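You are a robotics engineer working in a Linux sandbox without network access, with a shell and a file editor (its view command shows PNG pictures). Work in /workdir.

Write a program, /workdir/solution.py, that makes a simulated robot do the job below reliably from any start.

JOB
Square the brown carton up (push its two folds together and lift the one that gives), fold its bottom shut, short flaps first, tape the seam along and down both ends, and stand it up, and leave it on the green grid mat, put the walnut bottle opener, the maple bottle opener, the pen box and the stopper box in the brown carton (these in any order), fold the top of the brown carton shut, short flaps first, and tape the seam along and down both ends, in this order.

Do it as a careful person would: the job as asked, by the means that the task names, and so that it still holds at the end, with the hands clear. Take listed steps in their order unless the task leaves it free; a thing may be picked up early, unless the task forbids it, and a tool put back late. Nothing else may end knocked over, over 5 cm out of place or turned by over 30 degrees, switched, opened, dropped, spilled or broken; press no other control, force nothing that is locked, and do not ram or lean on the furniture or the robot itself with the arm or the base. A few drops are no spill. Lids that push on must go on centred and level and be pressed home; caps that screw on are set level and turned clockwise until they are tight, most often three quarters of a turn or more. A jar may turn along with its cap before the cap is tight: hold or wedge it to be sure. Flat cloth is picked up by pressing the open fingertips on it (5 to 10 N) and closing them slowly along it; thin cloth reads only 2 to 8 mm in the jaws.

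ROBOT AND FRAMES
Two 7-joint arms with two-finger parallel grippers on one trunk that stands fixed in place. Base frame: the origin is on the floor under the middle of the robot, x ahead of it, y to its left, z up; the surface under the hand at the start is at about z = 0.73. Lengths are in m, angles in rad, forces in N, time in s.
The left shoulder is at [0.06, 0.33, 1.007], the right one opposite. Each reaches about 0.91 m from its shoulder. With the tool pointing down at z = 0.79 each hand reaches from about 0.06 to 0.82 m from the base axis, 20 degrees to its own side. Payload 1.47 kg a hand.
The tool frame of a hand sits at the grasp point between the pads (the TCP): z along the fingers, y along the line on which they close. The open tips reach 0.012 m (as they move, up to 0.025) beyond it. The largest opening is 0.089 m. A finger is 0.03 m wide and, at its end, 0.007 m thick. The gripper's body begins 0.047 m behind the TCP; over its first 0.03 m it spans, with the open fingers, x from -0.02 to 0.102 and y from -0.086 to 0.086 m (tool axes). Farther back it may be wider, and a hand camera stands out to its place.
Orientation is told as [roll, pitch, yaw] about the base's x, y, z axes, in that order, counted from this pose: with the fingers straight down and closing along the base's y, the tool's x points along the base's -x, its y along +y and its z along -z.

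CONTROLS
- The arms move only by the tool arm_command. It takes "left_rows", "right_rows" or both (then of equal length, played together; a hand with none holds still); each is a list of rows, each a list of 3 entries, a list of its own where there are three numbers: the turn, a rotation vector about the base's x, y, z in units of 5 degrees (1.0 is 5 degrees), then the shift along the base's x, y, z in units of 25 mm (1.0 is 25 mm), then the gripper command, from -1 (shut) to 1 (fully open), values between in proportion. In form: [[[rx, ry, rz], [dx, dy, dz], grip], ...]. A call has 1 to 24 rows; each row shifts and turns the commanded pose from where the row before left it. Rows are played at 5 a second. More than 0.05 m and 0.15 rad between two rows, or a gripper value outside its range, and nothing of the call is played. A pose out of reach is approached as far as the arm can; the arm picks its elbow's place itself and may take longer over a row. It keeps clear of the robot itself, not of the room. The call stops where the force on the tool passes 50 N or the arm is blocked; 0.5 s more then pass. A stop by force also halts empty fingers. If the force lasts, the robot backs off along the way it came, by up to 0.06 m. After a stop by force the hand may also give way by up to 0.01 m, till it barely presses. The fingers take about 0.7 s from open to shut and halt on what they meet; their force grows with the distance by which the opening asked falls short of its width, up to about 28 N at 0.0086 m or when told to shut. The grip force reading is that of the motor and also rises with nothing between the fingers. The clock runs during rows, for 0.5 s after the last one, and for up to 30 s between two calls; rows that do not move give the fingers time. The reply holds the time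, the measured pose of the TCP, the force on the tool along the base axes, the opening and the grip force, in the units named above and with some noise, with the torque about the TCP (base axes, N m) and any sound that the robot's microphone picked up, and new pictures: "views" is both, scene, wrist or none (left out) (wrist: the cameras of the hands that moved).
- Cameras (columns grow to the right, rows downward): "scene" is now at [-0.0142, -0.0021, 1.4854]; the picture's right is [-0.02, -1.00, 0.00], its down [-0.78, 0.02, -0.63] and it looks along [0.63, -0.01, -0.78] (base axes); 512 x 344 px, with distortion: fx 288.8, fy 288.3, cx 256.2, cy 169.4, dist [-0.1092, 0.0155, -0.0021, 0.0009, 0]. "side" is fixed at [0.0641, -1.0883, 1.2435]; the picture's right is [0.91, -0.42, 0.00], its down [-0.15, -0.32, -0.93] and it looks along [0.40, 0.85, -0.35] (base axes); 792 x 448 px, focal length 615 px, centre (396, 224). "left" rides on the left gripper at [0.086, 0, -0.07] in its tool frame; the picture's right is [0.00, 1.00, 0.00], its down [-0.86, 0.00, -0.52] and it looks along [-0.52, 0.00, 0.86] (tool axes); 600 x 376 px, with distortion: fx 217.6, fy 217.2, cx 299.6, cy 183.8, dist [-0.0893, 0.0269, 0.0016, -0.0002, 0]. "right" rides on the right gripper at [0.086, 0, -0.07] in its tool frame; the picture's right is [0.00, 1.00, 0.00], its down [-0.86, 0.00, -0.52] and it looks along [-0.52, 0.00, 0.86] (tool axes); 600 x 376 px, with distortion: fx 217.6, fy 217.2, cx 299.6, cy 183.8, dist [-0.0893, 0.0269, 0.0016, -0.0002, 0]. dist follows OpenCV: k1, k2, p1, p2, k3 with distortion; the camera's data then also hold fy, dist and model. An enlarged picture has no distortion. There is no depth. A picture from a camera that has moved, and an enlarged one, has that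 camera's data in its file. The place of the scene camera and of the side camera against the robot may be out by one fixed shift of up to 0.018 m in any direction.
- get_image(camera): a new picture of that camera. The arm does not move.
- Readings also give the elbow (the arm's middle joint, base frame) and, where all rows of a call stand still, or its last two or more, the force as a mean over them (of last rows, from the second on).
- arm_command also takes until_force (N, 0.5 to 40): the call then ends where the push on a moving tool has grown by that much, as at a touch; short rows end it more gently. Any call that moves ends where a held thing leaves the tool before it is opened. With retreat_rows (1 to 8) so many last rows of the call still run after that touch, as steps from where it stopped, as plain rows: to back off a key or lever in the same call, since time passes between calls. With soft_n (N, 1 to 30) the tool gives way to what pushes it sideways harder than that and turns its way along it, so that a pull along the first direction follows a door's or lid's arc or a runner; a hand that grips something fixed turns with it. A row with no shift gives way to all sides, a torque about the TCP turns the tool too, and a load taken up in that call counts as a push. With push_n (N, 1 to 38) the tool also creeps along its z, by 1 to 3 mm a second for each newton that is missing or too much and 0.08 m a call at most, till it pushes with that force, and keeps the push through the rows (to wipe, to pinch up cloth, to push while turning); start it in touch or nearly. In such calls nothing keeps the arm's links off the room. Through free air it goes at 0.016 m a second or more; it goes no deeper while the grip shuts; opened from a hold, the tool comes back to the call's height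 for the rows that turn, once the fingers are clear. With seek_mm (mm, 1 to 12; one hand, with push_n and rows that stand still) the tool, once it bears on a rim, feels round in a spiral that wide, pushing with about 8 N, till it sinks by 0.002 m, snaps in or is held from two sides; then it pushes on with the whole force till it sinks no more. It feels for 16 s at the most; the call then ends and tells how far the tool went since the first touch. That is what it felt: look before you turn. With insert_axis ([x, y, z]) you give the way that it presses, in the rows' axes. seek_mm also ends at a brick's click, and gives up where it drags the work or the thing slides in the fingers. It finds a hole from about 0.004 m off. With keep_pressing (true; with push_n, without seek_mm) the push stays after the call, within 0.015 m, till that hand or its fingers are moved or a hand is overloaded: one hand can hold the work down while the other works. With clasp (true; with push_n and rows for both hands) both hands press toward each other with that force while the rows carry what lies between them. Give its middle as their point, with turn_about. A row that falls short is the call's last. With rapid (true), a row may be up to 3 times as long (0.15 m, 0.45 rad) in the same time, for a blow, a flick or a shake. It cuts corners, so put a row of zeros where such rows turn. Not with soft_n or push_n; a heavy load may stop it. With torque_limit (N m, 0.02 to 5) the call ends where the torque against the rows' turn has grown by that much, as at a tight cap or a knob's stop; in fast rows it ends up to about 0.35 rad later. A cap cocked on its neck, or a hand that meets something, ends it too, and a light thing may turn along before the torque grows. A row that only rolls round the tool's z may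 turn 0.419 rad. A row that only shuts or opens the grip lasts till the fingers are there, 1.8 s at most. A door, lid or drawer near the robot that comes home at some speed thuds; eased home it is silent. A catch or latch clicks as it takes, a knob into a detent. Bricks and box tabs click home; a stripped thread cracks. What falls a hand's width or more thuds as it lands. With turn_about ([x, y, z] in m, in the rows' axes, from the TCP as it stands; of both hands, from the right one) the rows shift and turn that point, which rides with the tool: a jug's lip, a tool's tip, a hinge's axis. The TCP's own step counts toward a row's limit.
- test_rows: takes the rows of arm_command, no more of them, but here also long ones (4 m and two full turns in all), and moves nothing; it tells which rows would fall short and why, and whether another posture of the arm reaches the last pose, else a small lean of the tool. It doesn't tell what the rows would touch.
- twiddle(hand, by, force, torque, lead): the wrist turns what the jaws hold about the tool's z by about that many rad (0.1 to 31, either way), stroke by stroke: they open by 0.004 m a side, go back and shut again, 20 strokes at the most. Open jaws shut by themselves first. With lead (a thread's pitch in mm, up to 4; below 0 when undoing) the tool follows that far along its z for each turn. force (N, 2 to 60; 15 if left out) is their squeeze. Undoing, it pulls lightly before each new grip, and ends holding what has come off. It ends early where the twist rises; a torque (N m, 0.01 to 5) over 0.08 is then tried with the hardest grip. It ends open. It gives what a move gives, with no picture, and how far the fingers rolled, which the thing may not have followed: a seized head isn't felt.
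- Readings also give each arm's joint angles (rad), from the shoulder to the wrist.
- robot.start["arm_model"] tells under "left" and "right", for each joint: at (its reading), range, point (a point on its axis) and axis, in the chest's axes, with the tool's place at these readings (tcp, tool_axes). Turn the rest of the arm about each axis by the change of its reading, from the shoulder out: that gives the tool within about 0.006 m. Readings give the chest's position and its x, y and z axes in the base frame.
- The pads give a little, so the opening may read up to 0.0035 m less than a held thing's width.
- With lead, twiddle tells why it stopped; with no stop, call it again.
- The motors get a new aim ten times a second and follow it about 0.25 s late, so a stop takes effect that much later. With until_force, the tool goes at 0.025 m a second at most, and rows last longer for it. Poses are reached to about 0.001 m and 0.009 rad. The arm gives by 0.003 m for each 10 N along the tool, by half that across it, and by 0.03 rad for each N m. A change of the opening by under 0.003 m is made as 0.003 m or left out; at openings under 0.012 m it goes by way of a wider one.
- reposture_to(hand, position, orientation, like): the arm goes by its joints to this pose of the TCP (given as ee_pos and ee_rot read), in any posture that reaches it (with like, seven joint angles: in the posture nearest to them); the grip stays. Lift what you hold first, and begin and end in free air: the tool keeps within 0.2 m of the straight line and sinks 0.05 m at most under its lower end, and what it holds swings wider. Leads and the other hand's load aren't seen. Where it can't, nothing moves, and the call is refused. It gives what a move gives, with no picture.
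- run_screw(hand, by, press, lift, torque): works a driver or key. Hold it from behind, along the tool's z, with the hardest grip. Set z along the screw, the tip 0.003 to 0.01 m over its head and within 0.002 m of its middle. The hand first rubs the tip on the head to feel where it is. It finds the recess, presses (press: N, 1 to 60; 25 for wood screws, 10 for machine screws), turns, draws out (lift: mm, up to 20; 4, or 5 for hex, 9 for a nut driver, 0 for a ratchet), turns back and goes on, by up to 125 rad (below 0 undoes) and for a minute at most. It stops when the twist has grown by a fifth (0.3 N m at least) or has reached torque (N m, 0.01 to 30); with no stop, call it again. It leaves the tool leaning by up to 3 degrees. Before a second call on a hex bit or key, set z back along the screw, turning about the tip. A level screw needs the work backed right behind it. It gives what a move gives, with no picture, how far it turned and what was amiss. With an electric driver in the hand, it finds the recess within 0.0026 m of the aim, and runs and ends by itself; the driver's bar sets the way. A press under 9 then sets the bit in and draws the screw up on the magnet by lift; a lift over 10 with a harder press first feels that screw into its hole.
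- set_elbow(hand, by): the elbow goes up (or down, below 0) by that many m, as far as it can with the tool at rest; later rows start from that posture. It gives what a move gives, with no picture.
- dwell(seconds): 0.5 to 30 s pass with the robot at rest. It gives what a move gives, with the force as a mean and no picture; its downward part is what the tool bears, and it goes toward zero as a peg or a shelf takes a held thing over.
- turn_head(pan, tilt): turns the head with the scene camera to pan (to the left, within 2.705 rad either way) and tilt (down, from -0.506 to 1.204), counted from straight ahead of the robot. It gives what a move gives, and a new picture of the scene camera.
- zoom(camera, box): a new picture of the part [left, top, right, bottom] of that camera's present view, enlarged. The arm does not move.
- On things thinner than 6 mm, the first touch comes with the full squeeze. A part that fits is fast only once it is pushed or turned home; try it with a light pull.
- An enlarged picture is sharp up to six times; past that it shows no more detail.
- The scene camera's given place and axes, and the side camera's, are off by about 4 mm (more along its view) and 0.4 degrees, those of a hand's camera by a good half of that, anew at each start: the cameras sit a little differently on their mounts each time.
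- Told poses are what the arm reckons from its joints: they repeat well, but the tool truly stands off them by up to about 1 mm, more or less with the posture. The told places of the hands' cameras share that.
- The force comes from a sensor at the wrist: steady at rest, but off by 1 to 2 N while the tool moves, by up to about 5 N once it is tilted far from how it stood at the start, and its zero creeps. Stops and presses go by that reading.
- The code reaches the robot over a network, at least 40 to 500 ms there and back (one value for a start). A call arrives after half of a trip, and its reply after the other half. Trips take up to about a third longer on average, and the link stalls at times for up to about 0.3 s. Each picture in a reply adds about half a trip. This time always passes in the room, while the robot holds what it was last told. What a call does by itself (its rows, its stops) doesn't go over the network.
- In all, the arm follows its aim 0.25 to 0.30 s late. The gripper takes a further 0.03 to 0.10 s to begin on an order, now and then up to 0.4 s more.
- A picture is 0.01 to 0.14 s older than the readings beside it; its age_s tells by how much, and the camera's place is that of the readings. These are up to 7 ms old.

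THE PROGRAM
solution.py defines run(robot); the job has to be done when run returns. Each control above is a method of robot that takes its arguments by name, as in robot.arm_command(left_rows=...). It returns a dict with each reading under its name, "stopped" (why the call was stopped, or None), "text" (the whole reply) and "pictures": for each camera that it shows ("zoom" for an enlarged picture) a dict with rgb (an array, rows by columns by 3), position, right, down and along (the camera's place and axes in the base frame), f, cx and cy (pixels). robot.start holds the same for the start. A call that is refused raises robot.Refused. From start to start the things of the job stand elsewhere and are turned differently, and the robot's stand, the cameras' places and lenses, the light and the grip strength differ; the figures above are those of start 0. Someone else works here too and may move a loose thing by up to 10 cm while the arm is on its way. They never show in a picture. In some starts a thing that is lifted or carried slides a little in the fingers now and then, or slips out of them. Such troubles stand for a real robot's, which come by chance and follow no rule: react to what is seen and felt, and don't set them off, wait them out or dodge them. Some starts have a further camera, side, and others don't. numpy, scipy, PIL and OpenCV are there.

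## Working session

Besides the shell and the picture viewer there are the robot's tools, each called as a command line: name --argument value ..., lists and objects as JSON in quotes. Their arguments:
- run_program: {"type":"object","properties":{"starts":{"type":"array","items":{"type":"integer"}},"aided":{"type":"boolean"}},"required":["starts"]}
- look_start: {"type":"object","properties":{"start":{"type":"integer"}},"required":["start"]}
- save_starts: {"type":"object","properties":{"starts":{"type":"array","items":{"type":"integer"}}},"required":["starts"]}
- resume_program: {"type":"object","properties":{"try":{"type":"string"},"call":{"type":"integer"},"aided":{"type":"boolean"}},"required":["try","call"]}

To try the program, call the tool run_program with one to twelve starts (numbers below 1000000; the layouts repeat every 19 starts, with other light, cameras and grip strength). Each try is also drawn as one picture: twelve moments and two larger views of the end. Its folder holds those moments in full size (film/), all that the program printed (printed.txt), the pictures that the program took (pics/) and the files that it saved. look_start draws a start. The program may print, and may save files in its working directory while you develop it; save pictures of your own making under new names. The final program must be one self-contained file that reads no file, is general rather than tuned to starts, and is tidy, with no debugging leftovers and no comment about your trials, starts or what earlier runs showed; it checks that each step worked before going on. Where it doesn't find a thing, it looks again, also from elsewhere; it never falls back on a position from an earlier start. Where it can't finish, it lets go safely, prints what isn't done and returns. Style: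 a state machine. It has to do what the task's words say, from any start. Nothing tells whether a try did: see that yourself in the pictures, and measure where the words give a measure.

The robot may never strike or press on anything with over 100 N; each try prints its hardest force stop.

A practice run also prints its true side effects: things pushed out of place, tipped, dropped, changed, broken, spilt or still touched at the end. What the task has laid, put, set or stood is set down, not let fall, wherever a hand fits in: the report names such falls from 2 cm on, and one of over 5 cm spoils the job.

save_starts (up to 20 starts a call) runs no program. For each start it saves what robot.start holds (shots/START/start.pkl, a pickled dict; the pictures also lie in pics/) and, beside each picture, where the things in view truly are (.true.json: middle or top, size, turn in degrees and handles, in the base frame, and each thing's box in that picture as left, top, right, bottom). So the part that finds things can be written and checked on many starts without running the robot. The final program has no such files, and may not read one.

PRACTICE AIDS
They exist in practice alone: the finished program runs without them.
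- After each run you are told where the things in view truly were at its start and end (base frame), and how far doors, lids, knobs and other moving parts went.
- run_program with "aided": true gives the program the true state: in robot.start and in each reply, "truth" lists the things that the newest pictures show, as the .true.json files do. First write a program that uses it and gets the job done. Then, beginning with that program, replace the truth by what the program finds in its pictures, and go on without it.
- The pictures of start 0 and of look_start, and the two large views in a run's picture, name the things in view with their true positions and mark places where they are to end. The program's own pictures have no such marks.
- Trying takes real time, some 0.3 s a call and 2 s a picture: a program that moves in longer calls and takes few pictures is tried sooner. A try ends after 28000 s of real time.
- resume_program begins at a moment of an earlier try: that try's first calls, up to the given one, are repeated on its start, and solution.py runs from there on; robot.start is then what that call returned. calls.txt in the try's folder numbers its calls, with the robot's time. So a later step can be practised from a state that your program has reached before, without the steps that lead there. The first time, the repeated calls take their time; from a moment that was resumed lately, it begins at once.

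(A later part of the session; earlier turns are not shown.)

run_program --starts '[287,288,270,272,276,278,279,280,281,282,284,273]' --aided true

```text
start 287: the program ran to its end; ended at 891 s after 382 calls; force stops 0; side effects: none; picture: runs/106_start287/film.png
truly, at the start (base frame, m): brown carton middle [0.638, -0.185, 0.732], turned -90.0 degrees; green grid mat top [0.638, -0.26, 0.73], turned -90.0 degrees; walnut bottle opener middle [0.573, 0.005, 0.741], turned -90.0 degrees; brown carton inside top [0.596, -0.185, 0.808], turned -90.0 degrees; maple bottle opener middle [0.601, 0.136, 0.741], turned 178.0 degrees; pen box middle [0.745, 0.128, 0.743], turned 96.0 degrees; stopper box middle [0.705, -0.003, 0.749], turned 33.0 degrees; brown carton back bottom flap middle [0.552, -0.335, 0.741], turned to 0.0 degrees (shut 90.0, open 0.0); brown carton front bottom flap middle [0.552, -0.185, 0.732], turned to 0.0 degrees (shut 90.0, open 0.0); brown carton left bottom flap middle [0.556, -0.15, 0.738], turned to 0.0 degrees (shut 90.0, open 0.0); brown carton back wall middle [0.638, -0.335, 0.741], turned to 178.0 degrees (shut 90.0, open 0.0); brown carton left wall middle [0.638, -0.15, 0.738], turned to 2.0 degrees (shut 90.0, open 0.0); brown carton back top flap middle [0.724, -0.335, 0.741], turned to 0.0 degrees (shut 90.0, open 0.0); brown carton front top flap middle [0.724, -0.185, 0.732], turned to 0.0 degrees (shut 90.0, open 0.0); brown carton left top flap middle [0.72, -0.15, 0.738], turned to 0.0 degrees (shut 90.0, open 0.0); red tape gun middle [0.662, -0.573, 0.759], turned 5.0 degrees
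truly, at the end (base frame, m): brown carton middle [0.665, -0.174, 0.78], turned -77.0 degrees; green grid mat top [0.638, -0.26, 0.73], turned -90.0 degrees; walnut bottle opener middle [0.59, -0.235, 0.77], turned -160.0 degrees; brown carton inside top [0.591, -0.191, 0.738], turned -77.0 degrees; maple bottle opener middle [0.589, -0.235, 0.748], turned -157.0 degrees; pen box middle [0.584, -0.221, 0.794], turned 20.0 degrees; stopper box middle [0.614, -0.136, 0.756], turned -70.0 degrees
truly, parts that move: brown carton back bottom flap turns from 90 (shut) to 0 (open) degrees: 0 at the start, -13.7 to 90.3 on the way, 90 at the end; brown carton front bottom flap turns from 90 (shut) to 0 (open) degrees: 0 at the start, 0 to 90.3 on the way, 90 at the end; brown carton left bottom flap turns from 90 (shut) to 0 (open) degrees: 0 at the start, -0.5 to 90.6 on the way, 89.7 at the end; brown carton back wall turns from 90 (shut) to 0 (open) degrees: 178 at the start, 45.9 to 178 on the way, 90.2 at the end; brown carton left wall turns from 90 (shut) to 0 (open) degrees: 2 at the start, 2 to 134.1 on the way, 89.8 at the end; brown carton back top flap turns from 90 (shut) to 0 (open) degrees: 0 at the start, -1.5 to 90.3 on the way, 90.2 at the end; brown carton front top flap turns from 90 (shut) to 0 (open) degrees: 0 at the start, -1.5 to 90.3 on the way, 90.2 at the end; brown carton left top flap turns from 90 (shut) to 0 (open) degrees: 0 at the start, -1.3 to 90.9 on the way, 89.9 at the end
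0:survey 11:find_things 16:make_room 25:make_room 26:square 45:upend 54:overfold 63:short_flaps 72:long_flaps 80:shut 85:take_gun 93:lift_gun 98:first_end 117:seam 124:last_end 129:down_end 135:leave_seam 140:put_gun 150:check_tape 158:turn_over 174:seek_good 181:pick 188:stow 198:seek_good 203:pick 210:fetch 216:pick 223:stow 234:seek_good 239:pick 246:stow 256:seek_good 261:pick 268:stow 278:seek_good 284:short_flaps 293:long_flaps 301:shut 306:take_gun 314:lift_gun 319:first_end 339:seam 347:last_end 352:down_end 357:leave_seam 362:put_gun 372:check_tape 380:finish 382:report !! The job is done.
real 1384

start 288: the program ran to its end; ended at 978 s after 400 calls; force stops 0; side effects: none; picture: runs/106_start288/film.png
truly, at the start (base frame, m): brown carton middle [0.53, -0.025, 0.732], turned -68.0 degrees; green grid mat top [0.538, -0.11, 0.73], turned -90.0 degrees; walnut bottle opener middle [0.499, 0.157, 0.741], turned -81.0 degrees; brown carton inside top [0.491, -0.041, 0.808], turned -68.0 degrees; maple bottle opener middle [0.472, 0.258, 0.741], turned -93.0 degrees; pen box middle [0.603, 0.205, 0.743], turned -180.0 degrees; stopper box middle [0.685, 0.183, 0.749], turned -121.0 degrees; brown carton front bottom flap middle [0.45, -0.057, 0.732], turned to 0.0 degrees (shut 90.0, open 0.0); brown carton back bottom flap middle [0.506, -0.196, 0.741], turned to 0.0 degrees (shut 90.0, open 0.0); brown carton left bottom flap middle [0.441, -0.023, 0.738], turned to 0.0 degrees (shut 90.0, open 0.0); brown carton back wall middle [0.586, -0.164, 0.741], turned to 178.0 degrees (shut 90.0, open 0.0); brown carton right bottom flap middle [0.522, -0.228, 0.734], turned to -0.0 degrees (shut 90.0, open 0.0); brown carton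 left wall middle [0.517, 0.007, 0.738], turned to 2.0 degrees (shut 90.0, open 0.0); brown carton left top flap middle [0.594, 0.038, 0.738], turned to 0.0 degrees (shut 90.0, open 0.0); brown carton front top flap middle [0.61, 0.007, 0.732], turned to 0.0 degrees (shut 90.0, open 0.0); brown carton back top flap middle [0.666, -0.132, 0.741], turned to 0.0 degrees (shut 90.0, open 0.0)
truly, at the end (base frame, m): brown carton middle [0.617, -0.131, 0.78], turned -76.0 degrees; green grid mat top [0.538, -0.11, 0.73], turned -90.0 degrees; walnut bottle opener middle [0.541, -0.19, 0.77], turned -159.0 degrees; brown carton inside top [0.542, -0.149, 0.738], turned -76.0 degrees; maple bottle opener middle [0.541, -0.192, 0.748], turned -157.0 degrees; pen box middle [0.536, -0.177, 0.794], turned -159.0 degrees; stopper box middle [0.558, -0.093, 0.756], turned 110.0 degrees
truly, parts that move: brown carton front bottom flap turns from 90 (shut) to 0 (open) degrees: 0 at the start, 0 to 90.3 on the way, 90 at the end; brown carton back bottom flap turns from 90 (shut) to 0 (open) degrees: 0 at the start, -14.3 to 90.3 on the way, 90 at the end; brown carton left bottom flap turns from 90 (shut) to 0 (open) degrees: 0 at the start, -0.4 to 90.9 on the way, 89.7 at the end; brown carton back wall turns from 90 (shut) to 0 (open) degrees: 178 at the start, 45.6 to 178 on the way, 90.1 at the end; brown carton right bottom flap turns from 90 (shut) to 0 (open) degrees: -0 at the start, -0.6 to 90.7 on the way, 89.7 at the end; brown carton left wall turns from 90 (shut) to 0 (open) degrees: 2 at the start, 2 to 134.4 on the way, 89.9 at the end; brown carton left top flap turns from 90 (shut) to 0 (open) degrees: 0 at the start, -1.2 to 92 on the way, 89.8 at the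 end; brown carton front top flap turns from 90 (shut) to 0 (open) degrees: 0 at the start, -1.5 to 90.3 on the way, 90.2 at the end
0:survey 11:find_things 16:make_room 25:make_room 26:square 45:upend 55:overfold 63:short_flaps 72:long_flaps 80:shut 84:take_gun 92:lift_gun !! lift_gun: the tape gun slipped out of the right hand
95:review_gun 99:take_gun 106:fetch_gun 108:put_gun 116:take_gun 124:lift_gun 129:first_end 149:seam 155:last_end 159:down_end 166:leave_seam 171:put_gun 181:check_tape 189:turn_over 205:seek_good 212:pick 219:stow 229:seek_good 234:pick 241:stow 252:seek_good 257:pick 264:stow 276:seek_good 281:pick 288:stow 298:seek_good 304:short_flaps 313:long_flaps 321:shut 325:take_gun 333:lift_gun 338:first_end 357:seam 366:last_end 370:down_end 375:leave_seam 380:put_gun 390:check_tape 398:finish 400:report !! The job is done.
real 1541

start 270: the program ran to its end; ended at 896 s after 361 calls; force stops 0; side effects: none; picture: runs/106_start270/film.png
truly, at the start (base frame, m): brown carton middle [0.538, 0.015, 0.732], turned -90.0 degrees; green grid mat top [0.538, -0.06, 0.73], turned -90.0 degrees; walnut bottle opener middle [0.473, 0.205, 0.741], turned -90.0 degrees; brown carton inside top [0.496, 0.015, 0.808], turned -90.0 degrees; maple bottle opener middle [0.433, 0.366, 0.741], turned -88.0 degrees; pen box middle [0.603, 0.255, 0.743], turned -180.0 degrees; stopper box middle [0.693, 0.27, 0.749], turned -122.0 degrees; brown carton back bottom flap middle [0.452, -0.135, 0.741], turned to 0.0 degrees (shut 90.0, open 0.0); brown carton back wall middle [0.538, -0.135, 0.741], turned to 178.0 degrees (shut 90.0, open 0.0); brown carton front bottom flap middle [0.452, 0.015, 0.732], turned to 0.0 degrees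 (shut 90.0, open 0.0); brown carton left bottom flap middle [0.456, 0.05, 0.738], turned to 0.0 degrees (shut 90.0, open 0.0); brown carton left wall middle [0.538, 0.05, 0.738], turned to 2.0 degrees (shut 90.0, open 0.0); brown carton back top flap middle [0.624, -0.135, 0.741], turned to 0.0 degrees (shut 90.0, open 0.0); brown carton front top flap middle [0.624, 0.015, 0.732], turned to 0.0 degrees (shut 90.0, open 0.0); brown carton left top flap middle [0.62, 0.05, 0.738], turned to 0.0 degrees (shut 90.0, open 0.0); red tape gun middle [0.562, -0.373, 0.759], turned 5.0 degrees
truly, at the end (base frame, m): brown carton middle [0.61, -0.081, 0.78], turned -75.0 degrees; green grid mat top [0.538, -0.06, 0.73], turned -90.0 degrees; walnut bottle opener middle [0.535, -0.142, 0.77], turned -159.0 degrees; brown carton inside top [0.536, -0.1, 0.738], turned -75.0 degrees; maple bottle opener middle [0.536, -0.144, 0.748], turned -157.0 degrees; pen box middle [0.528, -0.128, 0.794], turned -158.0 degrees; stopper box middle [0.555, -0.042, 0.756], turned 111.0 degrees
truly, parts that move: brown carton back bottom flap turns from 90 (shut) to 0 (open) degrees: 0 at the start, -14 to 90.3 on the way, 90 at the end; brown carton back wall turns from 90 (shut) to 0 (open) degrees: 178 at the start, 46 to 178 on the way, 90.2 at the end; brown carton front bottom flap turns from 90 (shut) to 0 (open) degrees: 0 at the start, 0 to 90.3 on the way, 90 at the end; brown carton left bottom flap turns from 90 (shut) to 0 (open) degrees: 0 at the start, -0.3 to 91.7 on the way, 89.7 at the end; brown carton left wall turns from 90 (shut) to 0 (open) degrees: 2 at the start, 2 to 134 on the way, 89.8 at the end; brown carton back top flap turns from 90 (shut) to 0 (open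) degrees: 0 at the start, -2.1 to 90.3 on the way, 90.3 at the end; brown carton front top flap turns from 90 (shut) to 0 (open) degrees: 0 at the start, -1.5 to 90.3 on the way, 90.3 at the end; brown carton left top flap turns from 90 (shut) to 0 (open) degrees: 0 at the start, -1.3 to 90.1 on the way, 90 at the end
0:survey 11:find_things 16:make_room 17:square 36:upend 46:overfold 55:short_flaps 64:long_flaps 72:shut 76:take_gun 84:lift_gun 89:first_end 109:seam 115:last_end 119:down_end 125:leave_seam 130:put_gun 140:check_tape 148:turn_over 164:seek_good 171:pick 178:stow 188:seek_good 193:pick 200:stow 211:seek_good 216:pick 223:stow 233:seek_good 238:pick 245:stow 255:seek_good 261:short_flaps 270:long_flaps 278:shut 283:take_gun 291:lift_gun 296:first_end 316:seam 324:last_end 329:down_end 335:leave_seam 341:put_gun 351:check_tape 359:finish 361:report !! The job is done.
real 1391

start 272: the program ran to its end; ended at 966 s after 375 calls; force stops 0; side effects: none; picture: runs/106_start272/film.png
truly, at the start (base frame, m): brown carton middle [0.548, -0.13, 0.732], turned -67.0 degrees; green grid mat top [0.538, -0.21, 0.73], turned -90.0 degrees; walnut bottle opener middle [0.474, 0.089, 0.741], turned -154.0 degrees; brown carton inside top [0.509, -0.147, 0.808], turned -67.0 degrees; maple bottle opener middle [0.463, 0.24, 0.741], turned 170.0 degrees; pen box middle [0.575, 0.112, 0.743], turned -167.0 degrees; stopper box middle [0.829, 0.031, 0.749], turned -12.0 degrees; brown carton left bottom flap middle [0.458, -0.13, 0.738], turned to 0.0 degrees (shut 90.0, open 0.0); brown carton front bottom flap middle [0.468, -0.164, 0.732], turned to 0.0 degrees (shut 90.0, open 0.0); brown carton left wall middle [0.534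, -0.098, 0.738], turned to 2.0 degrees (shut 90.0, open 0.0); brown carton left top flap middle [0.61, -0.066, 0.738], turned to 0.0 degrees (shut 90.0, open 0.0); brown carton back bottom flap middle [0.526, -0.302, 0.741], turned to 0.0 degrees (shut 90.0, open 0.0); brown carton right bottom flap middle [0.544, -0.333, 0.734], turned to -0.0 degrees (shut 90.0, open 0.0); brown carton front top flap middle [0.628, -0.097, 0.732], turned to 0.0 degrees (shut 90.0, open 0.0); brown carton back wall middle [0.606, -0.268, 0.741], turned to 178.0 degrees (shut 90.0, open 0.0); brown carton right wall middle [0.62, -0.301, 0.734], turned to 2.0 degrees (shut 90.0, open 0.0)
truly, at the end (base frame, m): brown carton middle [0.614, -0.133, 0.78], turned -77.0 degrees; green grid mat top [0.538, -0.21, 0.73], turned -90.0 degrees; walnut bottle opener middle [0.537, -0.195, 0.77], turned -161.0 degrees; brown carton inside top [0.539, -0.151, 0.738], turned -77.0 degrees; maple bottle opener middle [0.537, -0.194, 0.748], turned -159.0 degrees; pen box middle [0.532, -0.18, 0.794], turned -161.0 degrees; stopper box middle [0.562, -0.093, 0.756], turned -70.0 degrees; red tape gun middle [0.541, -0.479, 0.759], turned -3.0 degrees; catcher bottom middle [0.588, 0.627, 0.762], turned -90.0 degrees
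truly, parts that move: brown carton left bottom flap turns from 90 (shut) to 0 (open) degrees: 0 at the start, -0.7 to 90.4 on the way, 89.7 at the end; brown carton front bottom flap turns from 90 (shut) to 0 (open) degrees: 0 at the start, 0 to 90.3 on the way, 90 at the end; brown carton left wall turns from 90 (shut) to 0 (open) degrees: 2 at the start, 2 to 135 on the way, 89.8 at the end; brown carton left top flap turns from 90 (shut) to 0 (open) degrees: 0 at the start, -1.4 to 91.5 on the way, 89.9 at the end; brown carton back bottom flap turns from 90 (shut) to 0 (open) degrees: 0 at the start, -11.9 to 90.3 on the way, 90 at the end; brown carton right bottom flap turns from 90 (shut) to 0 (open) degrees: -0 at the start, -0.1 to 90.7 on the way, 89.7 at the end; brown carton front top flap turns from 90 (shut) to 0 (open) degrees: 0 at the start, -1.5 to 90.3 on the way, 90.2 at the end; brown carton back wall turns from 90 (shut) to 0 (open) degrees: 178 at the start, 45 to 178 on the way, 90.2 at the end
0:survey 11:find_things 16:make_room 17:square 36:upend 45:overfold 53:short_flaps 62:long_flaps 70:shut 75:take_gun 83:lift_gun 88:first_end 108:seam 114:last_end 119:down_end 125:leave_seam 130:put_gun 140:check_tape 148:turn_over 164:seek_good 171:pick 178:stow 188:seek_good 193:pick 200:fetch 208:pick 215:stow 226:seek_good 231:pick 238:stow 248:seek_good 253:pick 260:stow 270:seek_good 276:short_flaps 285:long_flaps 293:shut 298:take_gun 306:lift_gun 311:first_end 332:seam 340:last_end 345:down_end 350:leave_seam 355:put_gun 365:check_tape 373:finish 375:report !! The job is done.
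real 1456

start 276: the program ran to its end; ended at 1066 s after 453 calls; force stops 0; side effects: none; picture: runs/106_start276/film.png
truly, at the start (base frame, m): brown carton middle [0.488, 0.015, 0.732], turned -90.0 degrees; green grid mat top [0.488, -0.06, 0.73], turned -90.0 degrees; walnut bottle opener middle [0.431, 0.193, 0.741], turned 74.0 degrees; brown carton inside top [0.446, 0.015, 0.808], turned -90.0 degrees; maple bottle opener middle [0.408, 0.33, 0.741], turned 25.0 degrees; pen box middle [0.553, 0.255, 0.743], turned -180.0 degrees; stopper box middle [0.658, 0.238, 0.749], turned -25.0 degrees; brown carton back wall middle [0.488, -0.135, 0.741], turned to 178.0 degrees (shut 90.0, open 0.0); brown carton back top flap middle [0.574, -0.135, 0.741], turned to 0.0 degrees (shut 90.0, open 0.0); brown carton right wall middle [0.488, -0.17, 0.734], turned to 2.0 degrees (shut 90.0, open 0.0); brown carton back bottom flap middle [0.402, -0.135, 0.741], turned to 0.0 degrees (shut 90.0, open 0.0); brown carton right top flap middle [0.57, -0.17, 0.734], turned to -0.0 degrees (shut 90.0, open 0.0); brown carton front top flap middle [0.574, 0.015, 0.732], turned to 0.0 degrees (shut 90.0, open 0.0); brown carton left wall middle [0.488, 0.05, 0.738], turned to 2.0 degrees (shut 90.0, open 0.0); brown carton right bottom flap middle [0.406, -0.17, 0.734], turned to -0.0 degrees (shut 90.0, open 0.0); brown carton left top flap middle [0.57, 0.05, 0.738], turned to 0.0 degrees (shut 90.0, open 0.0)
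truly, at the end (base frame, m): brown carton middle [0.592, -0.083, 0.78], turned -76.0 degrees; green grid mat top [0.488, -0.06, 0.73], turned -90.0 degrees; walnut bottle opener middle [0.513, -0.14, 0.77], turned 16.0 degrees; brown carton inside top [0.517, -0.101, 0.738], turned -76.0 degrees; maple bottle opener middle [0.517, -0.145, 0.748], turned 22.0 degrees; pen box middle [0.508, -0.123, 0.793], turned -159.0 degrees; stopper box middle [0.534, -0.044, 0.756], turned -70.0 degrees; red tape gun middle [0.511, -0.374, 0.759], turned 5.0 degrees
truly, parts that move: brown carton back wall turns from 90 (shut) to 0 (open) degrees: 178 at the start, 45.9 to 178 on the way, 90 at the end; brown carton back top flap turns from 90 (shut) to 0 (open) degrees: 0 at the start, -2.3 to 90.3 on the way, 90.2 at the end; brown carton right wall turns from 90 (shut) to 0 (open) degrees: 2 at the start, 2 to 134.1 on the way, 90 at the end; brown carton back bottom flap turns from 90 (shut) to 0 (open) degrees: 0 at the start, -13.4 to 90.3 on the way, 90 at the end; brown carton right top flap turns from 90 (shut) to 0 (open) degrees: -0 at the start, -0 to 90.7 on the way, 89.9 at the end; brown carton front top flap turns from 90 (shut) to 0 (open) degrees: 0 at the start, -1.4 to 90.3 on the way, 90.2 at the end; brown carton left wall turns from 90 (shut) to 0 (open) degrees: 2 at the start, 2 to 134.1 on the way, 90 at the end; brown carton right bottom flap turns from 90 (shut) to 0 (open) degrees: -0 at the start, -0.4 to 91.1 on the way, 89.7 at the end
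0:survey 11:find_things 16:make_room 25:make_room 26:square 45:upend 55:overfold 64:short_flaps 73:long_flaps 81:shut 85:take_gun 93:lift_gun 98:first_end !! first_end: the tape gun slipped out of the right hand
100:leave_seam 102:review_gun 106:take_gun 113:topple_gun 115:review_gun 120:take_gun 127:fetch_gun 131:put_gun 139:take_gun 147:lift_gun !! lift_gun: the tape gun has turned in the fingers
153:review_gun 153:put_gun 162:take_gun 170:lift_gun 175:first_end 200:seam 206:last_end 211:down_end 217:leave_seam 222:put_gun 232:check_tape 240:turn_over 256:seek_good 263:pick 270:stow 280:seek_good 285:pick 292:stow 303:seek_good 308:pick 315:stow 325:seek_good 330:pick 337:stow 347:seek_good 353:short_flaps 362:long_flaps 370:shut 374:take_gun 382:lift_gun 387:first_end 408:seam 417:last_end 422:down_end 428:leave_seam 433:put_gun 443:check_tape 451:finish 453:report !! The job is done.
real 1679

start 278: the program ran to its end; ended at 996 s after 403 calls; force stops 0; side effects: none; picture: runs/106_start278/film.png
truly, at the start (base frame, m): brown carton middle [0.538, -0.185, 0.732], turned -90.0 degrees; green grid mat top [0.538, -0.26, 0.73], turned -90.0 degrees; walnut bottle opener middle [0.473, 0.005, 0.741], turned -90.0 degrees; brown carton inside top [0.496, -0.185, 0.808], turned -90.0 degrees; maple bottle opener middle [0.477, 0.143, 0.741], turned 144.0 degrees; pen box middle [0.603, 0.055, 0.743], turned -180.0 degrees; stopper box middle [0.738, 0.028, 0.749], turned -173.0 degrees; brown carton back bottom flap middle [0.452, -0.335, 0.741], turned to 0.0 degrees (shut 90.0, open 0.0); brown carton front bottom flap middle [0.452, -0.185, 0.732], turned to 0.0 degrees (shut 90.0, open 0.0); brown carton left bottom flap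 middle [0.456, -0.15, 0.738], turned to 0.0 degrees (shut 90.0, open 0.0); brown carton back wall middle [0.538, -0.335, 0.741], turned to 178.0 degrees (shut 90.0, open 0.0); brown carton left wall middle [0.538, -0.15, 0.738], turned to 2.0 degrees (shut 90.0, open 0.0); brown carton back top flap middle [0.624, -0.335, 0.741], turned to 0.0 degrees (shut 90.0, open 0.0); brown carton front top flap middle [0.624, -0.185, 0.732], turned to 0.0 degrees (shut 90.0, open 0.0); brown carton left top flap middle [0.62, -0.15, 0.738], turned to 0.0 degrees (shut 90.0, open 0.0)
truly, at the end (base frame, m): brown carton middle [0.614, -0.154, 0.78], turned -77.0 degrees; green grid mat top [0.538, -0.26, 0.73], turned -90.0 degrees; walnut bottle opener middle [0.538, -0.213, 0.77], turned -160.0 degrees; brown carton inside top [0.539, -0.171, 0.738], turned -77.0 degrees; maple bottle opener middle [0.538, -0.217, 0.748], turned 23.0 degrees; pen box middle [0.532, -0.198, 0.794], turned -160.0 degrees; stopper box middle [0.561, -0.114, 0.756], turned 108.0 degrees; red tape gun middle [0.563, -0.575, 0.759], turned 5.0 degrees; catcher bottom middle [0.588, 0.577, 0.762], turned -90.0 degrees; notched catcher side middle [0.588, 0.625, 0.766], turned -90.0 degrees; notched catcher side middle [0.588, 0.673, 0.766], turned -90.0 degrees
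truly, parts that move: brown carton back bottom flap turns from 90 (shut) to 0 (open) degrees: 0 at the start, -14.3 to 90.3 on the way, 90 at the end; brown carton front bottom flap turns from 90 (shut) to 0 (open) degrees: 0 at the start, 0 to 90.3 on the way, 90 at the end; brown carton left bottom flap turns from 90 (shut) to 0 (open) degrees: 0 at the start, 0 to 91.5 on the way, 89.7 at the end; brown carton back wall turns from 90 (shut) to 0 (open) degrees: 178 at the start, 45 to 178 on the way, 90.3 at the end; brown carton left wall turns from 90 (shut) to 0 (open) degrees: 2 at the start, 2 to 135 on the way, 89.7 at the end; brown carton back top flap turns from 90 (shut) to 0 (open) degrees: 0 at the start, -2.5 to 90.3 on the way, 90.2 at the end; brown carton front top flap turns from 90 (shut) to 0 (open) degrees: 0 at the start, -1.5 to 90.3 on the way, 90.2 at the end; brown carton left top flap turns from 90 (shut) to 0 (open) degrees: 0 at the start, -1.4 to 91.2 on the way, 89.9 at the end
0:survey 11:find_things 16:make_room 17:square 36:upend 45:overfold 54:short_flaps 63:long_flaps 71:shut 76:take_gun 84:lift_gun 89:first_end 109:seam 115:last_end 120:down_end 126:leave_seam 131:put_gun 141:check_tape 149:turn_over 165:seek_good 172:pick 179:stow 189:seek_good 194:pick 201:fetch 207:pick 214:stow 225:seek_good 230:pick 237:stow 251:seek_good 256:pick 263:stow !! stow: the pen box slipped out of the left hand
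267:review_goods 267:review_carton 272:seek_good 279:pick 286:stow 296:seek_good 302:short_flaps 311:long_flaps 319:shut 324:take_gun 332:lift_gun 337:first_end 357:seam 368:last_end 373:down_end 378:leave_seam 383:put_gun 393:check_tape 401:finish 403:report !! The job is done.
real 1503

start 279: the program ran to its end; ended at 871 s after 383 calls; force stops 0; side effects: none; picture: runs/106_start279/film.png
truly, at the start (base frame, m): brown carton middle [0.569, -0.078, 0.732], turned -110.0 degrees; green grid mat top [0.588, -0.11, 0.73], turned -90.0 degrees; walnut bottle opener middle [0.505, 0.165, 0.741], turned -121.0 degrees; brown carton inside top [0.529, -0.064, 0.808], turned -110.0 degrees; maple bottle opener middle [0.491, 0.307, 0.741], turned 119.0 degrees; pen box middle [0.669, 0.28, 0.743], turned -5.0 degrees; stopper box middle [0.789, 0.199, 0.749], turned 59.0 degrees; brown carton back wall middle [0.518, -0.219, 0.741], turned to 178.0 degrees (shut 90.0, open 0.0); brown carton back top flap middle [0.599, -0.248, 0.741], turned to 0.0 degrees (shut 90.0, open 0.0); brown carton back bottom flap middle [0.436, -0.19, 0.741], turned to 0.0 degrees (shut 90.0, open 0.0); brown carton right bottom flap middle [0.428, -0.224, 0.734], turned to -0.0 degrees (shut 90.0, open 0.0); brown carton front top flap middle [0.65, -0.108, 0.732], turned to 0.0 degrees (shut 90.0, open 0.0); brown carton left wall middle [0.581, -0.045, 0.738], turned to 2.0 degrees (shut 90.0, open 0.0); brown carton left top flap middle [0.658, -0.073, 0.738], turned to 0.0 degrees (shut 90.0, open 0.0); brown carton front bottom flap middle [0.488, -0.049, 0.732], turned to 0.0 degrees (shut 90.0, open 0.0); red tape gun middle [0.609, -0.429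, 0.759], turned 8.0 degrees
truly, at the end (base frame, m): brown carton middle [0.613, -0.137, 0.78], turned -79.0 degrees; green grid mat top [0.588, -0.11, 0.73], turned -90.0 degrees; walnut bottle opener middle [0.535, -0.189, 0.77], turned -161.0 degrees; brown carton inside top [0.538, -0.152, 0.738], turned -79.0 degrees; maple bottle opener middle [0.536, -0.193, 0.748], turned 20.0 degrees; pen box middle [0.529, -0.171, 0.793], turned -161.0 degrees; stopper box middle [0.557, -0.099, 0.756], turned -73.0 degrees
truly, parts that move: brown carton back wall turns from 90 (shut) to 0 (open) degrees: 178 at the start, 45 to 178 on the way, 90.3 at the end; brown carton back top flap turns from 90 (shut) to 0 (open) degrees: 0 at the start, -2.1 to 90.3 on the way, 90.2 at the end; brown carton back bottom flap turns from 90 (shut) to 0 (open) degrees: 0 at the start, -14 to 90.3 on the way, 90 at the end; brown carton right bottom flap turns from 90 (shut) to 0 (open) degrees: -0 at the start, -0.3 to 90.6 on the way, 89.7 at the end; brown carton front top flap turns from 90 (shut) to 0 (open) degrees: 0 at the start, -1.6 to 90.3 on the way, 90.2 at the end; brown carton left wall turns from 90 (shut) to 0 (open) degrees: 2 at the start, 2 to 135 on the way, 89.7 at the end; brown carton left top flap turns from 90 (shut) to 0 (open) degrees: 0 at the start, -1.2 to 90.9 on the way, 89.9 at the end; brown carton front bottom flap turns from 90 (shut) to 0 (open) degrees: 0 at the start, 0 to 90.3 on the way, 90 at the end
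0:survey 13:find_things 18:make_room 19:square 38:upend 48:overfold 56:short_flaps 65:long_flaps 73:shut 78:take_gun 86:lift_gun 91:first_end 111:seam 117:last_end 122:down_end 127:leave_seam 133:put_gun 143:check_tape 151:turn_over 167:seek_good 174:pick 181:stow 196:seek_good 201:pick 208:fetch 214:pick 221:stow 232:seek_good 237:pick 244:stow 254:seek_good 259:pick 266:stow 276:seek_good 282:short_flaps 291:long_flaps 299:shut 303:take_gun 311:lift_gun 316:first_end 337:seam 347:last_end 352:down_end 358:leave_seam 363:put_gun 373:check_tape 381:finish 383:report !! The job is done.
real 1346

start 280: the program ran to its end; ended at 877 s after 378 calls; force stops 0; side effects: none; picture: runs/106_start280/film.png
truly, at the start (base frame, m): brown carton middle [0.586, -0.155, 0.732], turned -87.0 degrees; green grid mat top [0.538, -0.21, 0.73], turned -90.0 degrees; walnut bottle opener middle [0.539, 0.045, 0.741], turned -98.0 degrees; brown carton inside top [0.544, -0.156, 0.808], turned -87.0 degrees; maple bottle opener middle [0.526, 0.178, 0.741], turned 73.0 degrees; pen box middle [0.702, 0.049, 0.743], turned -106.0 degrees; stopper box middle [0.723, 0.208, 0.749], turned 49.0 degrees; brown carton back bottom flap middle [0.506, -0.308, 0.741], turned to 0.0 degrees (shut 90.0, open 0.0); brown carton back wall middle [0.592, -0.304, 0.741], turned to 178.0 degrees (shut 90.0, open 0.0); brown carton right bottom flap middle [0.512, -0.343, 0.734], turned to -0.0 degrees (shut 90.0, open 0.0); brown carton right wall middle [0.594, -0.34, 0.734], turned to 2.0 degrees (shut 90.0, open 0.0); red tape gun middle [0.572, -0.496, 0.759], turned 30.0 degrees; brown carton back top flap middle [0.679, -0.3, 0.741], turned to 0.0 degrees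 (shut 90.0, open 0.0); brown carton front bottom flap middle [0.5, -0.158, 0.732], turned to 0.0 degrees (shut 90.0, open 0.0); brown carton left bottom flap middle [0.502, -0.123, 0.738], turned to 0.0 degrees (shut 90.0, open 0.0); brown carton left wall middle [0.584, -0.119, 0.738], turned to 2.0 degrees (shut 90.0, open 0.0)
truly, at the end (base frame, m): brown carton middle [0.62, -0.132, 0.78], turned -77.0 degrees; green grid mat top [0.538, -0.21, 0.73], turned -90.0 degrees; walnut bottle opener middle [0.544, -0.193, 0.77], turned -160.0 degrees; brown carton inside top [0.545, -0.149, 0.738], turned -77.0 degrees; maple bottle opener middle [0.544, -0.192, 0.748], turned 20.0 degrees; pen box middle [0.538, -0.177, 0.794], turned -160.0 degrees; stopper box middle [0.561, -0.093, 0.756], turned 111.0 degrees; catcher bottom middle [0.588, 0.627, 0.762], turned -90.0 degrees; red tape gun middle [0.573, -0.495, 0.759], turned 30.0 degrees
truly, parts that move: brown carton back bottom flap turns from 90 (shut) to 0 (open) degrees: 0 at the start, -13.4 to 90.3 on the way, 90 at the end; brown carton back wall turns from 90 (shut) to 0 (open) degrees: 178 at the start, 45 to 178 on the way, 90.2 at the end; brown carton right bottom flap turns from 90 (shut) to 0 (open) degrees: -0 at the start, -0.2 to 91.2 on the way, 89.7 at the end; brown carton right wall turns from 90 (shut) to 0 (open) degrees: 2 at the start, 2 to 135 on the way, 89.8 at the end; brown carton back top flap turns from 90 (shut) to 0 (open) degrees: 0 at the start, -1.7 to 90.3 on the way, 90.2 at the end; brown carton front bottom flap turns from 90 (shut) to 0 (open) degrees: 0 at the start, 0 to 90.3 on the way, 90 at the end; brown carton left bottom flap turns from 90 (shut) to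 0 (open) degrees: 0 at the start, -0.4 to 91 on the way, 89.7 at the end; brown carton left wall turns from 90 (shut) to 0 (open) degrees: 2 at the start, 2 to 135 on the way, 89.8 at the end
0:survey 11:find_things 16:make_room 26:make_room 27:square 46:upend 55:overfold 63:short_flaps 72:long_flaps 80:shut 85:take_gun 93:lift_gun 98:first_end 119:seam 126:last_end 131:down_end 137:leave_seam 142:put_gun 152:check_tape 160:turn_over 176:seek_good 183:pick 190:stow 200:seek_good 205:pick 212:stow 223:seek_good 228:pick 232:pick 239:stow 249:seek_good 254:pick 261:stow 271:seek_good 277:short_flaps 286:long_flaps 294:shut 299:take_gun 307:lift_gun 312:first_end 332:seam 341:last_end 346:down_end 353:leave_seam 358:put_gun 368:check_tape 376:finish 378:report !! The job is done.
real 1364

start 281: the program ran to its end; ended at 1032 s after 403 calls; force stops 0; side effects: none; picture: runs/106_start281/film.png
truly, at the start (base frame, m): brown carton middle [0.588, -0.135, 0.732], turned -90.0 degrees; green grid mat top [0.588, -0.21, 0.73], turned -90.0 degrees; walnut bottle opener middle [0.578, 0.137, 0.741], turned -4.0 degrees; brown carton inside top [0.546, -0.135, 0.808], turned -90.0 degrees; maple bottle opener middle [0.493, 0.168, 0.741], turned -161.0 degrees; pen box middle [0.653, 0.105, 0.743], turned -180.0 degrees; stopper box middle [0.766, 0.155, 0.749], turned -45.0 degrees; brown carton front bottom flap middle [0.502, -0.135, 0.732], turned to 0.0 degrees (shut 90.0, open 0.0); brown carton left bottom flap middle [0.506, -0.1, 0.738], turned to 0.0 degrees (shut 90.0, open 0.0); brown carton back bottom flap middle [0.502, -0.285, 0.741], turned to 0.0 degrees (shut 90.0, open 0.0); brown carton right bottom flap middle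 [0.506, -0.32, 0.734], turned to -0.0 degrees (shut 90.0, open 0.0); brown carton left wall middle [0.588, -0.1, 0.738], turned to 2.0 degrees (shut 90.0, open 0.0); brown carton back wall middle [0.588, -0.285, 0.741], turned to 178.0 degrees (shut 90.0, open 0.0); brown carton right wall middle [0.588, -0.32, 0.734], turned to 2.0 degrees (shut 90.0, open 0.0); brown carton left top flap middle [0.67, -0.1, 0.738], turned to 0.0 degrees (shut 90.0, open 0.0); brown carton front top flap middle [0.674, -0.135, 0.732], turned to 0.0 degrees (shut 90.0, open 0.0)
truly, at the end (base frame, m): brown carton middle [0.625, -0.136, 0.78], turned -79.0 degrees; green grid mat top [0.588, -0.21, 0.73], turned -90.0 degrees; walnut bottle opener middle [0.548, -0.193, 0.77], turned 16.0 degrees; brown carton inside top [0.55, -0.151, 0.738], turned -79.0 degrees; maple bottle opener middle [0.547, -0.193, 0.748], turned -160.0 degrees; pen box middle [0.544, -0.178, 0.794], turned -162.0 degrees; stopper box middle [0.573, -0.094, 0.756], turned 109.0 degrees
truly, parts that move: brown carton front bottom flap turns from 90 (shut) to 0 (open) degrees: 0 at the start, 0 to 90.3 on the way, 90 at the end; brown carton left bottom flap turns from 90 (shut) to 0 (open) degrees: 0 at the start, -0.3 to 91.9 on the way, 89.7 at the end; brown carton back bottom flap turns from 90 (shut) to 0 (open) degrees: 0 at the start, -14.6 to 90.3 on the way, 90 at the end; brown carton right bottom flap turns from 90 (shut) to 0 (open) degrees: -0 at the start, -0.4 to 91.9 on the way, 89.7 at the end; brown carton left wall turns from 90 (shut) to 0 (open) degrees: 2 at the start, 2 to 135 on the way, 89.8 at the end; brown carton back wall turns from 90 (shut) to 0 (open) degrees: 178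 at the start, 45 to 178 on the way, 90.2 at the end; brown carton right wall turns from 90 (shut) to 0 (open) degrees: 2 at the start, 2 to 135 on the way, 89.8 at the end; brown carton left top flap turns from 90 (shut) to 0 (open) degrees: 0 at the start, -1.4 to 91.1 on the way, 89.9 at the end
0:survey 11:find_things 16:make_room 17:square 36:upend 46:overfold 54:short_flaps 63:long_flaps 71:shut 76:take_gun 84:lift_gun 89:first_end 110:seam 118:last_end 123:down_end 129:leave_seam 134:put_gun 144:check_tape 152:turn_over 168:seek_good 175:pick 182:stow !! stow: the maple bottle opener met something on its way down
192:review_goods 193:fetch 199:pick 206:stow 216:seek_good 221:pick 228:fetch 234:pick 241:stow 252:seek_good 257:pick 264:stow 276:seek_good 281:pick 288:stow 298:seek_good 304:short_flaps 313:long_flaps 321:shut 326:take_gun 334:lift_gun 339:first_end 359:seam 367:last_end 372:down_end 378:leave_seam 383:put_gun 393:check_tape 401:finish 403:report !! The job is done.
real 1520

start 282: the program ran to its end; ended at 967 s after 381 calls; force stops 0; side effects: none; picture: runs/106_start282/film.png
truly, at the start (base frame, m): brown carton middle [0.514, -0.198, 0.732], turned -82.0 degrees; green grid mat top [0.538, -0.16, 0.73], turned -90.0 degrees; walnut bottle opener middle [0.45, 0.081, 0.741], turned -125.0 degrees; brown carton inside top [0.472, -0.203, 0.808], turned -82.0 degrees; maple bottle opener middle [0.536, 0.315, 0.741], turned 5.0 degrees; pen box middle [0.73, 0.128, 0.743], turned -8.0 degrees; stopper box middle [0.844, 0.06, 0.749], turned 179.0 degrees; brown carton back bottom flap middle [0.448, -0.357, 0.741], turned to 0.0 degrees (shut 90.0, open 0.0); brown carton front bottom flap middle [0.428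, -0.209, 0.732], turned to 0.0 degrees (shut 90.0, open 0.0); brown carton back wall middle [0.533, -0.346, 0.741], turned to 178.0 degrees (shut 90.0, open 0.0); brown carton left bottom flap middle [0.427, -0.174, 0.738], turned to 0.0 degrees (shut 90.0, open 0.0); brown carton left wall middle [0.509, -0.163, 0.738], turned to 2.0 degrees (shut 90.0, open 0.0); brown carton right bottom flap middle [0.456, -0.392, 0.734], turned to -0.0 degrees (shut 90.0, open 0.0); brown carton right wall middle [0.538, -0.381, 0.734], turned to 2.0 degrees (shut 90.0, open 0.0); brown carton back top flap middle [0.619, -0.335, 0.741], turned to 0.0 degrees (shut 90.0, open 0.0); brown carton front top flap middle [0.599, -0.186, 0.732], turned to 0.0 degrees (shut 90.0, open 0.0)
truly, at the end (base frame, m): brown carton middle [0.619, -0.132, 0.78], turned -77.0 degrees; green grid mat top [0.538, -0.16, 0.73], turned -90.0 degrees; walnut bottle opener middle [0.544, -0.193, 0.77], turned -160.0 degrees; brown carton inside top [0.544, -0.149, 0.738], turned -77.0 degrees; maple bottle opener middle [0.543, -0.195, 0.748], turned 24.0 degrees; pen box middle [0.537, -0.175, 0.794], turned 19.0 degrees; stopper box middle [0.564, -0.093, 0.756], turned 108.0 degrees; red tape gun middle [0.558, -0.506, 0.759], turned -16.0 degrees
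truly, parts that move: brown carton back bottom flap turns from 90 (shut) to 0 (open) degrees: 0 at the start, -13.6 to 90.3 on the way, 90 at the end; brown carton front bottom flap turns from 90 (shut) to 0 (open) degrees: 0 at the start, 0 to 90.3 on the way, 90 at the end; brown carton back wall turns from 90 (shut) to 0 (open) degrees: 178 at the start, 45.6 to 178 on the way, 90.2 at the end; brown carton left bottom flap turns from 90 (shut) to 0 (open) degrees: 0 at the start, -0.4 to 90.6 on the way, 89.7 at the end; brown carton left wall turns from 90 (shut) to 0 (open) degrees: 2 at the start, 2 to 134.4 on the way, 89.8 at the end; brown carton right bottom flap turns from 90 (shut) to 0 (open) degrees: -0 at the start, -0.5 to 90.6 on the way, 89.7 at the end; brown carton right wall turns from 90 (shut) to 0 (open) degrees: 2 at the start, 2 to 134.4 on the way, 89.8 at the end; brown carton back top flap turns from 90 (shut) to 0 (open) degrees: 0 at the start, -1.5 to 90.3 on the way, 90.2 at the end
0:survey 11:find_things 16:make_room 24:make_room 25:square 44:upend 54:overfold 62:short_flaps 71:long_flaps 79:shut 84:take_gun 92:lift_gun 97:first_end 117:seam 123:last_end 128:down_end 134:leave_seam 139:put_gun 149:check_tape 157:turn_over 173:seek_good 180:pick 187:stow 197:seek_good 202:pick 209:fetch 215:pick 222:stow 233:seek_good 238:pick 245:stow 255:seek_good 260:pick 267:stow 277:seek_good 283:short_flaps 292:long_flaps 300:shut 305:take_gun 313:lift_gun 318:first_end 339:seam 347:last_end 351:down_end 356:leave_seam 361:put_gun 371:check_tape 379:finish 381:report !! The job is done.
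real 1468

start 284: the program ran to its end; ended at 882 s after 389 calls; force stops 0; side effects: none; picture: runs/106_start284/film.png
truly, at the start (base frame, m): brown carton middle [0.569, -0.18, 0.732], turned -88.0 degrees; green grid mat top [0.638, -0.16, 0.73], turned -90.0 degrees; walnut bottle opener middle [0.507, 0.111, 0.741], turned -171.0 degrees; brown carton inside top [0.527, -0.182, 0.808], turned -88.0 degrees; maple bottle opener middle [0.622, 0.179, 0.741], turned 17.0 degrees; pen box middle [0.778, 0.112, 0.743], turned 176.0 degrees; stopper box middle [0.52, 0.267, 0.749], turned -86.0 degrees; brown carton left bottom flap middle [0.486, -0.149, 0.738], turned to 0.0 degrees (shut 90.0, open 0.0); brown carton front bottom flap middle [0.483, -0.184, 0.732], turned to 0.0 degrees (shut 90.0, open 0.0); brown carton left wall middle [0.568, -0.145, 0.738], turned to 2.0 degrees (shut 90.0, open 0.0); brown carton back bottom flap middle [0.49, -0.334, 0.741], turned to 0.0 degrees (shut 90.0, open 0.0); brown carton back wall middle [0.576, -0.33, 0.741], turned to 178.0 degrees (shut 90.0, open 0.0); brown carton left top flap middle [0.65, -0.142, 0.738], turned to 0.0 degrees (shut 90.0, open 0.0); brown carton front top flap middle [0.656, -0.177, 0.732], turned to 0.0 degrees (shut 90.0, open 0.0); brown carton back top flap middle [0.662, -0.326, 0.741], turned to 0.0 degrees (shut 90.0, open 0.0)
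truly, at the end (base frame, m): brown carton middle [0.67, -0.136, 0.78], turned -79.0 degrees; green grid mat top [0.638, -0.16, 0.73], turned -90.0 degrees; walnut bottle opener middle [0.59, -0.189, 0.77], turned -162.0 degrees; brown carton inside top [0.594, -0.15, 0.738], turned -79.0 degrees; maple bottle opener middle [0.591, -0.189, 0.748], turned 18.0 degrees; pen box middle [0.585, -0.172, 0.793], turned -162.0 degrees; stopper box middle [0.615, -0.095, 0.756], turned -71.0 degrees
truly, parts that move: brown carton left bottom flap turns from 90 (shut) to 0 (open) degrees: 0 at the start, -1.1 to 91.1 on the way, 89.7 at the end; brown carton front bottom flap turns from 90 (shut) to 0 (open) degrees: 0 at the start, 0 to 90.3 on the way, 90 at the end; brown carton left wall turns from 90 (shut) to 0 (open) degrees: 2 at the start, 2 to 134.1 on the way, 89.7 at the end; brown carton back bottom flap turns from 90 (shut) to 0 (open) degrees: 0 at the start, -11.3 to 90.3 on the way, 90 at the end; brown carton back wall turns from 90 (shut) to 0 (open) degrees: 178 at the start, 45.9 to 178 on the way, 90.3 at the end; brown carton left top flap turns from 90 (shut) to 0 (open) degrees: 0 at the start, -1.4 to 90.7 on the way, 89.9 at the end; brown carton front top flap turns from 90 (shut) to 0 (open) degrees: 0 at the start, -1.9 to 90.3 on the way, 90.2 at the end; brown carton back top flap turns from 90 (shut) to 0 (open) degrees: 0 at the start, -2 to 90.3 on the way, 90.2 at the end
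0:survey 11:find_things 16:make_room 17:square 36:upend 46:overfold 55:short_flaps 64:long_flaps 72:shut 77:take_gun 85:lift_gun 90:first_end 114:seam 121:last_end 126:down_end 133:leave_seam 138:put_gun 148:check_tape 156:turn_over 174:seek_good 181:pick 188:stow 198:seek_good 203:pick 210:stow 221:seek_good 226:pick 233:stow 243:seek_good 248:pick 255:fetch 263:pick 270:stow 280:seek_good 286:short_flaps 295:long_flaps 303:shut 308:take_gun 316:lift_gun 321:first_end 343:seam 352:last_end 357:down_end 364:leave_seam 369:put_gun 379:check_tape 387:finish 389:report !! The job is done.
real 1371

start 273: the program ran to its end; ended at 913 s after 383 calls; force stops 0; side effects: none; picture: runs/106_start273/film.png
truly, at the start (base frame, m): brown carton middle [0.656, -0.108, 0.732], turned -74.0 degrees; green grid mat top [0.638, -0.11, 0.73], turned -90.0 degrees; walnut bottle opener middle [0.553, 0.14, 0.741], turned -100.0 degrees; brown carton inside top [0.616, -0.119, 0.808], turned -74.0 degrees; maple bottle opener middle [0.493, 0.262, 0.741], turned -4.0 degrees; pen box middle [0.696, 0.325, 0.743], turned -122.0 degrees; stopper box middle [0.732, 0.174, 0.749], turned -133.0 degrees; brown carton left bottom flap middle [0.567, -0.097, 0.738], turned to 0.0 degrees (shut 90.0, open 0.0); brown carton front bottom flap middle [0.573, -0.132, 0.732], turned to 0.0 degrees (shut 90.0, open 0.0); brown carton back bottom flap middle [0.615, -0.276, 0.741], turned to 0.0 degrees (shut 90.0, open 0.0); brown carton right bottom flap middle [0.629, -0.308, 0.734], turned to -0.0 degrees (shut 90.0, open 0.0); brown carton left wall middle [0.646, -0.074, 0.738], turned to 2.0 degrees (shut 90.0, open 0.0); brown carton back wall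 middle [0.698, -0.251, 0.741], turned to 178.0 degrees (shut 90.0, open 0.0)
truly, at the end (base frame, m): brown carton middle [0.656, -0.132, 0.78], turned -76.0 degrees; green grid mat top [0.638, -0.11, 0.73], turned -90.0 degrees; walnut bottle opener middle [0.581, -0.194, 0.77], turned -160.0 degrees; brown carton inside top [0.581, -0.151, 0.738], turned -76.0 degrees; maple bottle opener middle [0.581, -0.195, 0.748], turned 22.0 degrees; pen box middle [0.574, -0.179, 0.794], turned -160.0 degrees; stopper box middle [0.596, -0.098, 0.756], turned 111.0 degrees
truly, parts that move: brown carton left bottom flap turns from 90 (shut) to 0 (open) degrees: 0 at the start, 0 to 90.6 on the way, 89.7 at the end; brown carton front bottom flap turns from 90 (shut) to 0 (open) degrees: 0 at the start, 0 to 90.3 on the way, 90 at the end; brown carton back bottom flap turns from 90 (shut) to 0 (open) degrees: 0 at the start, -14.9 to 90.3 on the way, 90 at the end; brown carton right bottom flap turns from 90 (shut) to 0 (open) degrees: -0 at the start, -0.3 to 91.2 on the way, 89.7 at the end; brown carton left wall turns from 90 (shut) to 0 (open) degrees: 2 at the start, 2 to 135 on the way, 89.8 at the end; brown carton back wall turns from 90 (shut) to 0 (open) degrees: 178 at the start, 45 to 178 on the way, 90.2 at the end; brown carton left top flap turns from 90 (shut) to 0 (open) degrees: 0 at the start, -1.4 to 91.1 on the way, 89.8 at the end; brown carton front top flap turns from 90 (shut) to 0 (open) degrees: 0 at the start, -1.6 to 90.3 on the way, 90.1 at the end
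0:survey 11:find_things 16:make_room 26:make_room 27:square 49:upend 59:overfold 68:short_flaps 77:long_flaps 85:shut 90:take_gun 98:lift_gun 105:first_end 125:seam 131:last_end 136:down_end 142:leave_seam 148:put_gun 158:check_tape 166:turn_over 182:seek_good 189:pick 196:stow 206:seek_good 211:pick 218:stow 229:seek_good 234:pick 241:stow 251:seek_good 256:pick 263:stow 273:seek_good 279:short_flaps 288:long_flaps 296:shut 301:take_gun 309:lift_gun 316:first_end 336:seam 345:last_end 350:down_end 357:leave_seam 363:put_gun 373:check_tape 381:finish 383:report !! The job is done.
real 1389
```

```bash
cd /workdir && ls runs/106_start281 | head -40 && sed -n 176,200p runs/106_start281/calls.txt | cut -c1-200 && grep -n -i "maple" runs/106_start281/printed.txt | head -30 | cut -c1-220
```

```text
calls.txt
film
film.png
log.txt
m000_survey.pkl
m011_find_things.pkl
m016_make_room.pkl
m017_square.pkl
m036_upend.pkl
m046_overfold.pkl
m054_short_flaps.pkl
m063_long_flaps.pkl
m071_shut.pkl
m076_take_gun.pkl
m084_lift_gun.pkl
m089_first_end.pkl
m110_seam.pkl
m118_last_end.pkl
m123_down_end.pkl
m129_leave_seam.pkl
m134_put_gun.pkl
m144_check_tape.pkl
m152_turn_over.pkl
m168_seek_good.pkl
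m175_pick.pkl
m182_stow.pkl
m192_review_goods.pkl
m193_fetch.pkl
m199_pick.pkl
m206_stow.pkl
m216_seek_good.pkl
m221_pick.pkl
m228_fetch.pkl
m234_pick.pkl
m241_stow.pkl
m252_seek_good.pkl
m257_pick.pkl
m264_stow.pkl
m276_seek_good.pkl
m281_pick.pkl
176 462.0 s reposture_to
177 463.4 s arm_command
178 463.8 s get_image
179 466.4 s arm_command
180 469.6 s arm_command
181 471.9 s arm_command
182 474.9 s arm_command
183 476.5 s reposture_to
184 476.8 s zoom
185 480.8 s arm_command
186 489.1 s arm_command
187 490.5 s arm_command
188 492.4 s arm_command
189 493.7 s arm_command
190 495.3 s arm_command
191 498.9 s arm_command
192 499.3 s zoom
193 501.1 s arm_command
194 503.5 s reposture_to
195 506.1 s arm_command
196 507.4 s arm_command
197 511.0 s arm_command
198 512.9 s arm_command
199 516.6 s arm_command
200 517.9 s reposture_to
1:0:survey 11:find_things 16:make_room 17:square 36:upend 46:overfold 54:short_flaps 63:long_flaps 71:shut 76:take_gun 84:lift_gun 89:first_end 110:seam 118:last_end 123:down_end 129:leave_seam 134:put_gun 144:check_tape
```

```bash
cd /workdir && grep -n "" runs/106_start281/log.txt | awk -F: '$1>=1' | grep -n -E "^[0-9]+:.*(#| )(17[5-9]|18[0-9]|19[0-3]|20[6-9]|21[0-3]) " | head -50 | cut -c1-260; head -5 runs/106_start281/log.txt | cut -c1-200; cat tools/lg
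```

```text
== survey
1 survey:1080 t2 L[0.451 0.05 1.029] F[0.1 -0.4 0.1] w89 R[0.45 -0.3 1.03] F[0.1 -0.1 -0.3] w89  c[0.588, -0.135, 0.732] y-90.0 t0
4 survey:1083 t7 L[0.62 0.05 1.03] F[-0.1 -0.2 0.5] w89 q[0.2 0.6 0.4 1.1 -0.2 1.5 0.6] e[0.25 0.26 1.22] 
6 survey:1083 t12 R[0.62 -0.3 1.03] F[0.5 0.0 0.0] w89 q[0.2 0.3 -0.1 1.5 0.0 1.4 0.0] e[0.19 -0.32 1.27] 
8 survey:1085 t15 L[0.359 0.52 1.12] F[0.3 -0.2 0.3] w89 q[-0.4 -0.4 -0.1 2.0 -0.0 1.6 -0.5] e[-0.0 0.31 1.3] 
#!/bin/bash
# print log of the last (or given) run, optionally from a pattern on
d=${D:-$(ls -d /workdir/runs/* | tail -1)}
if [ -n "$1" ]; then sed -n "/== $1/,\$p" $d/log.txt | cut -c1-${W:-220}; else cut -c1-${W:-220} $d/log.txt; fi
```

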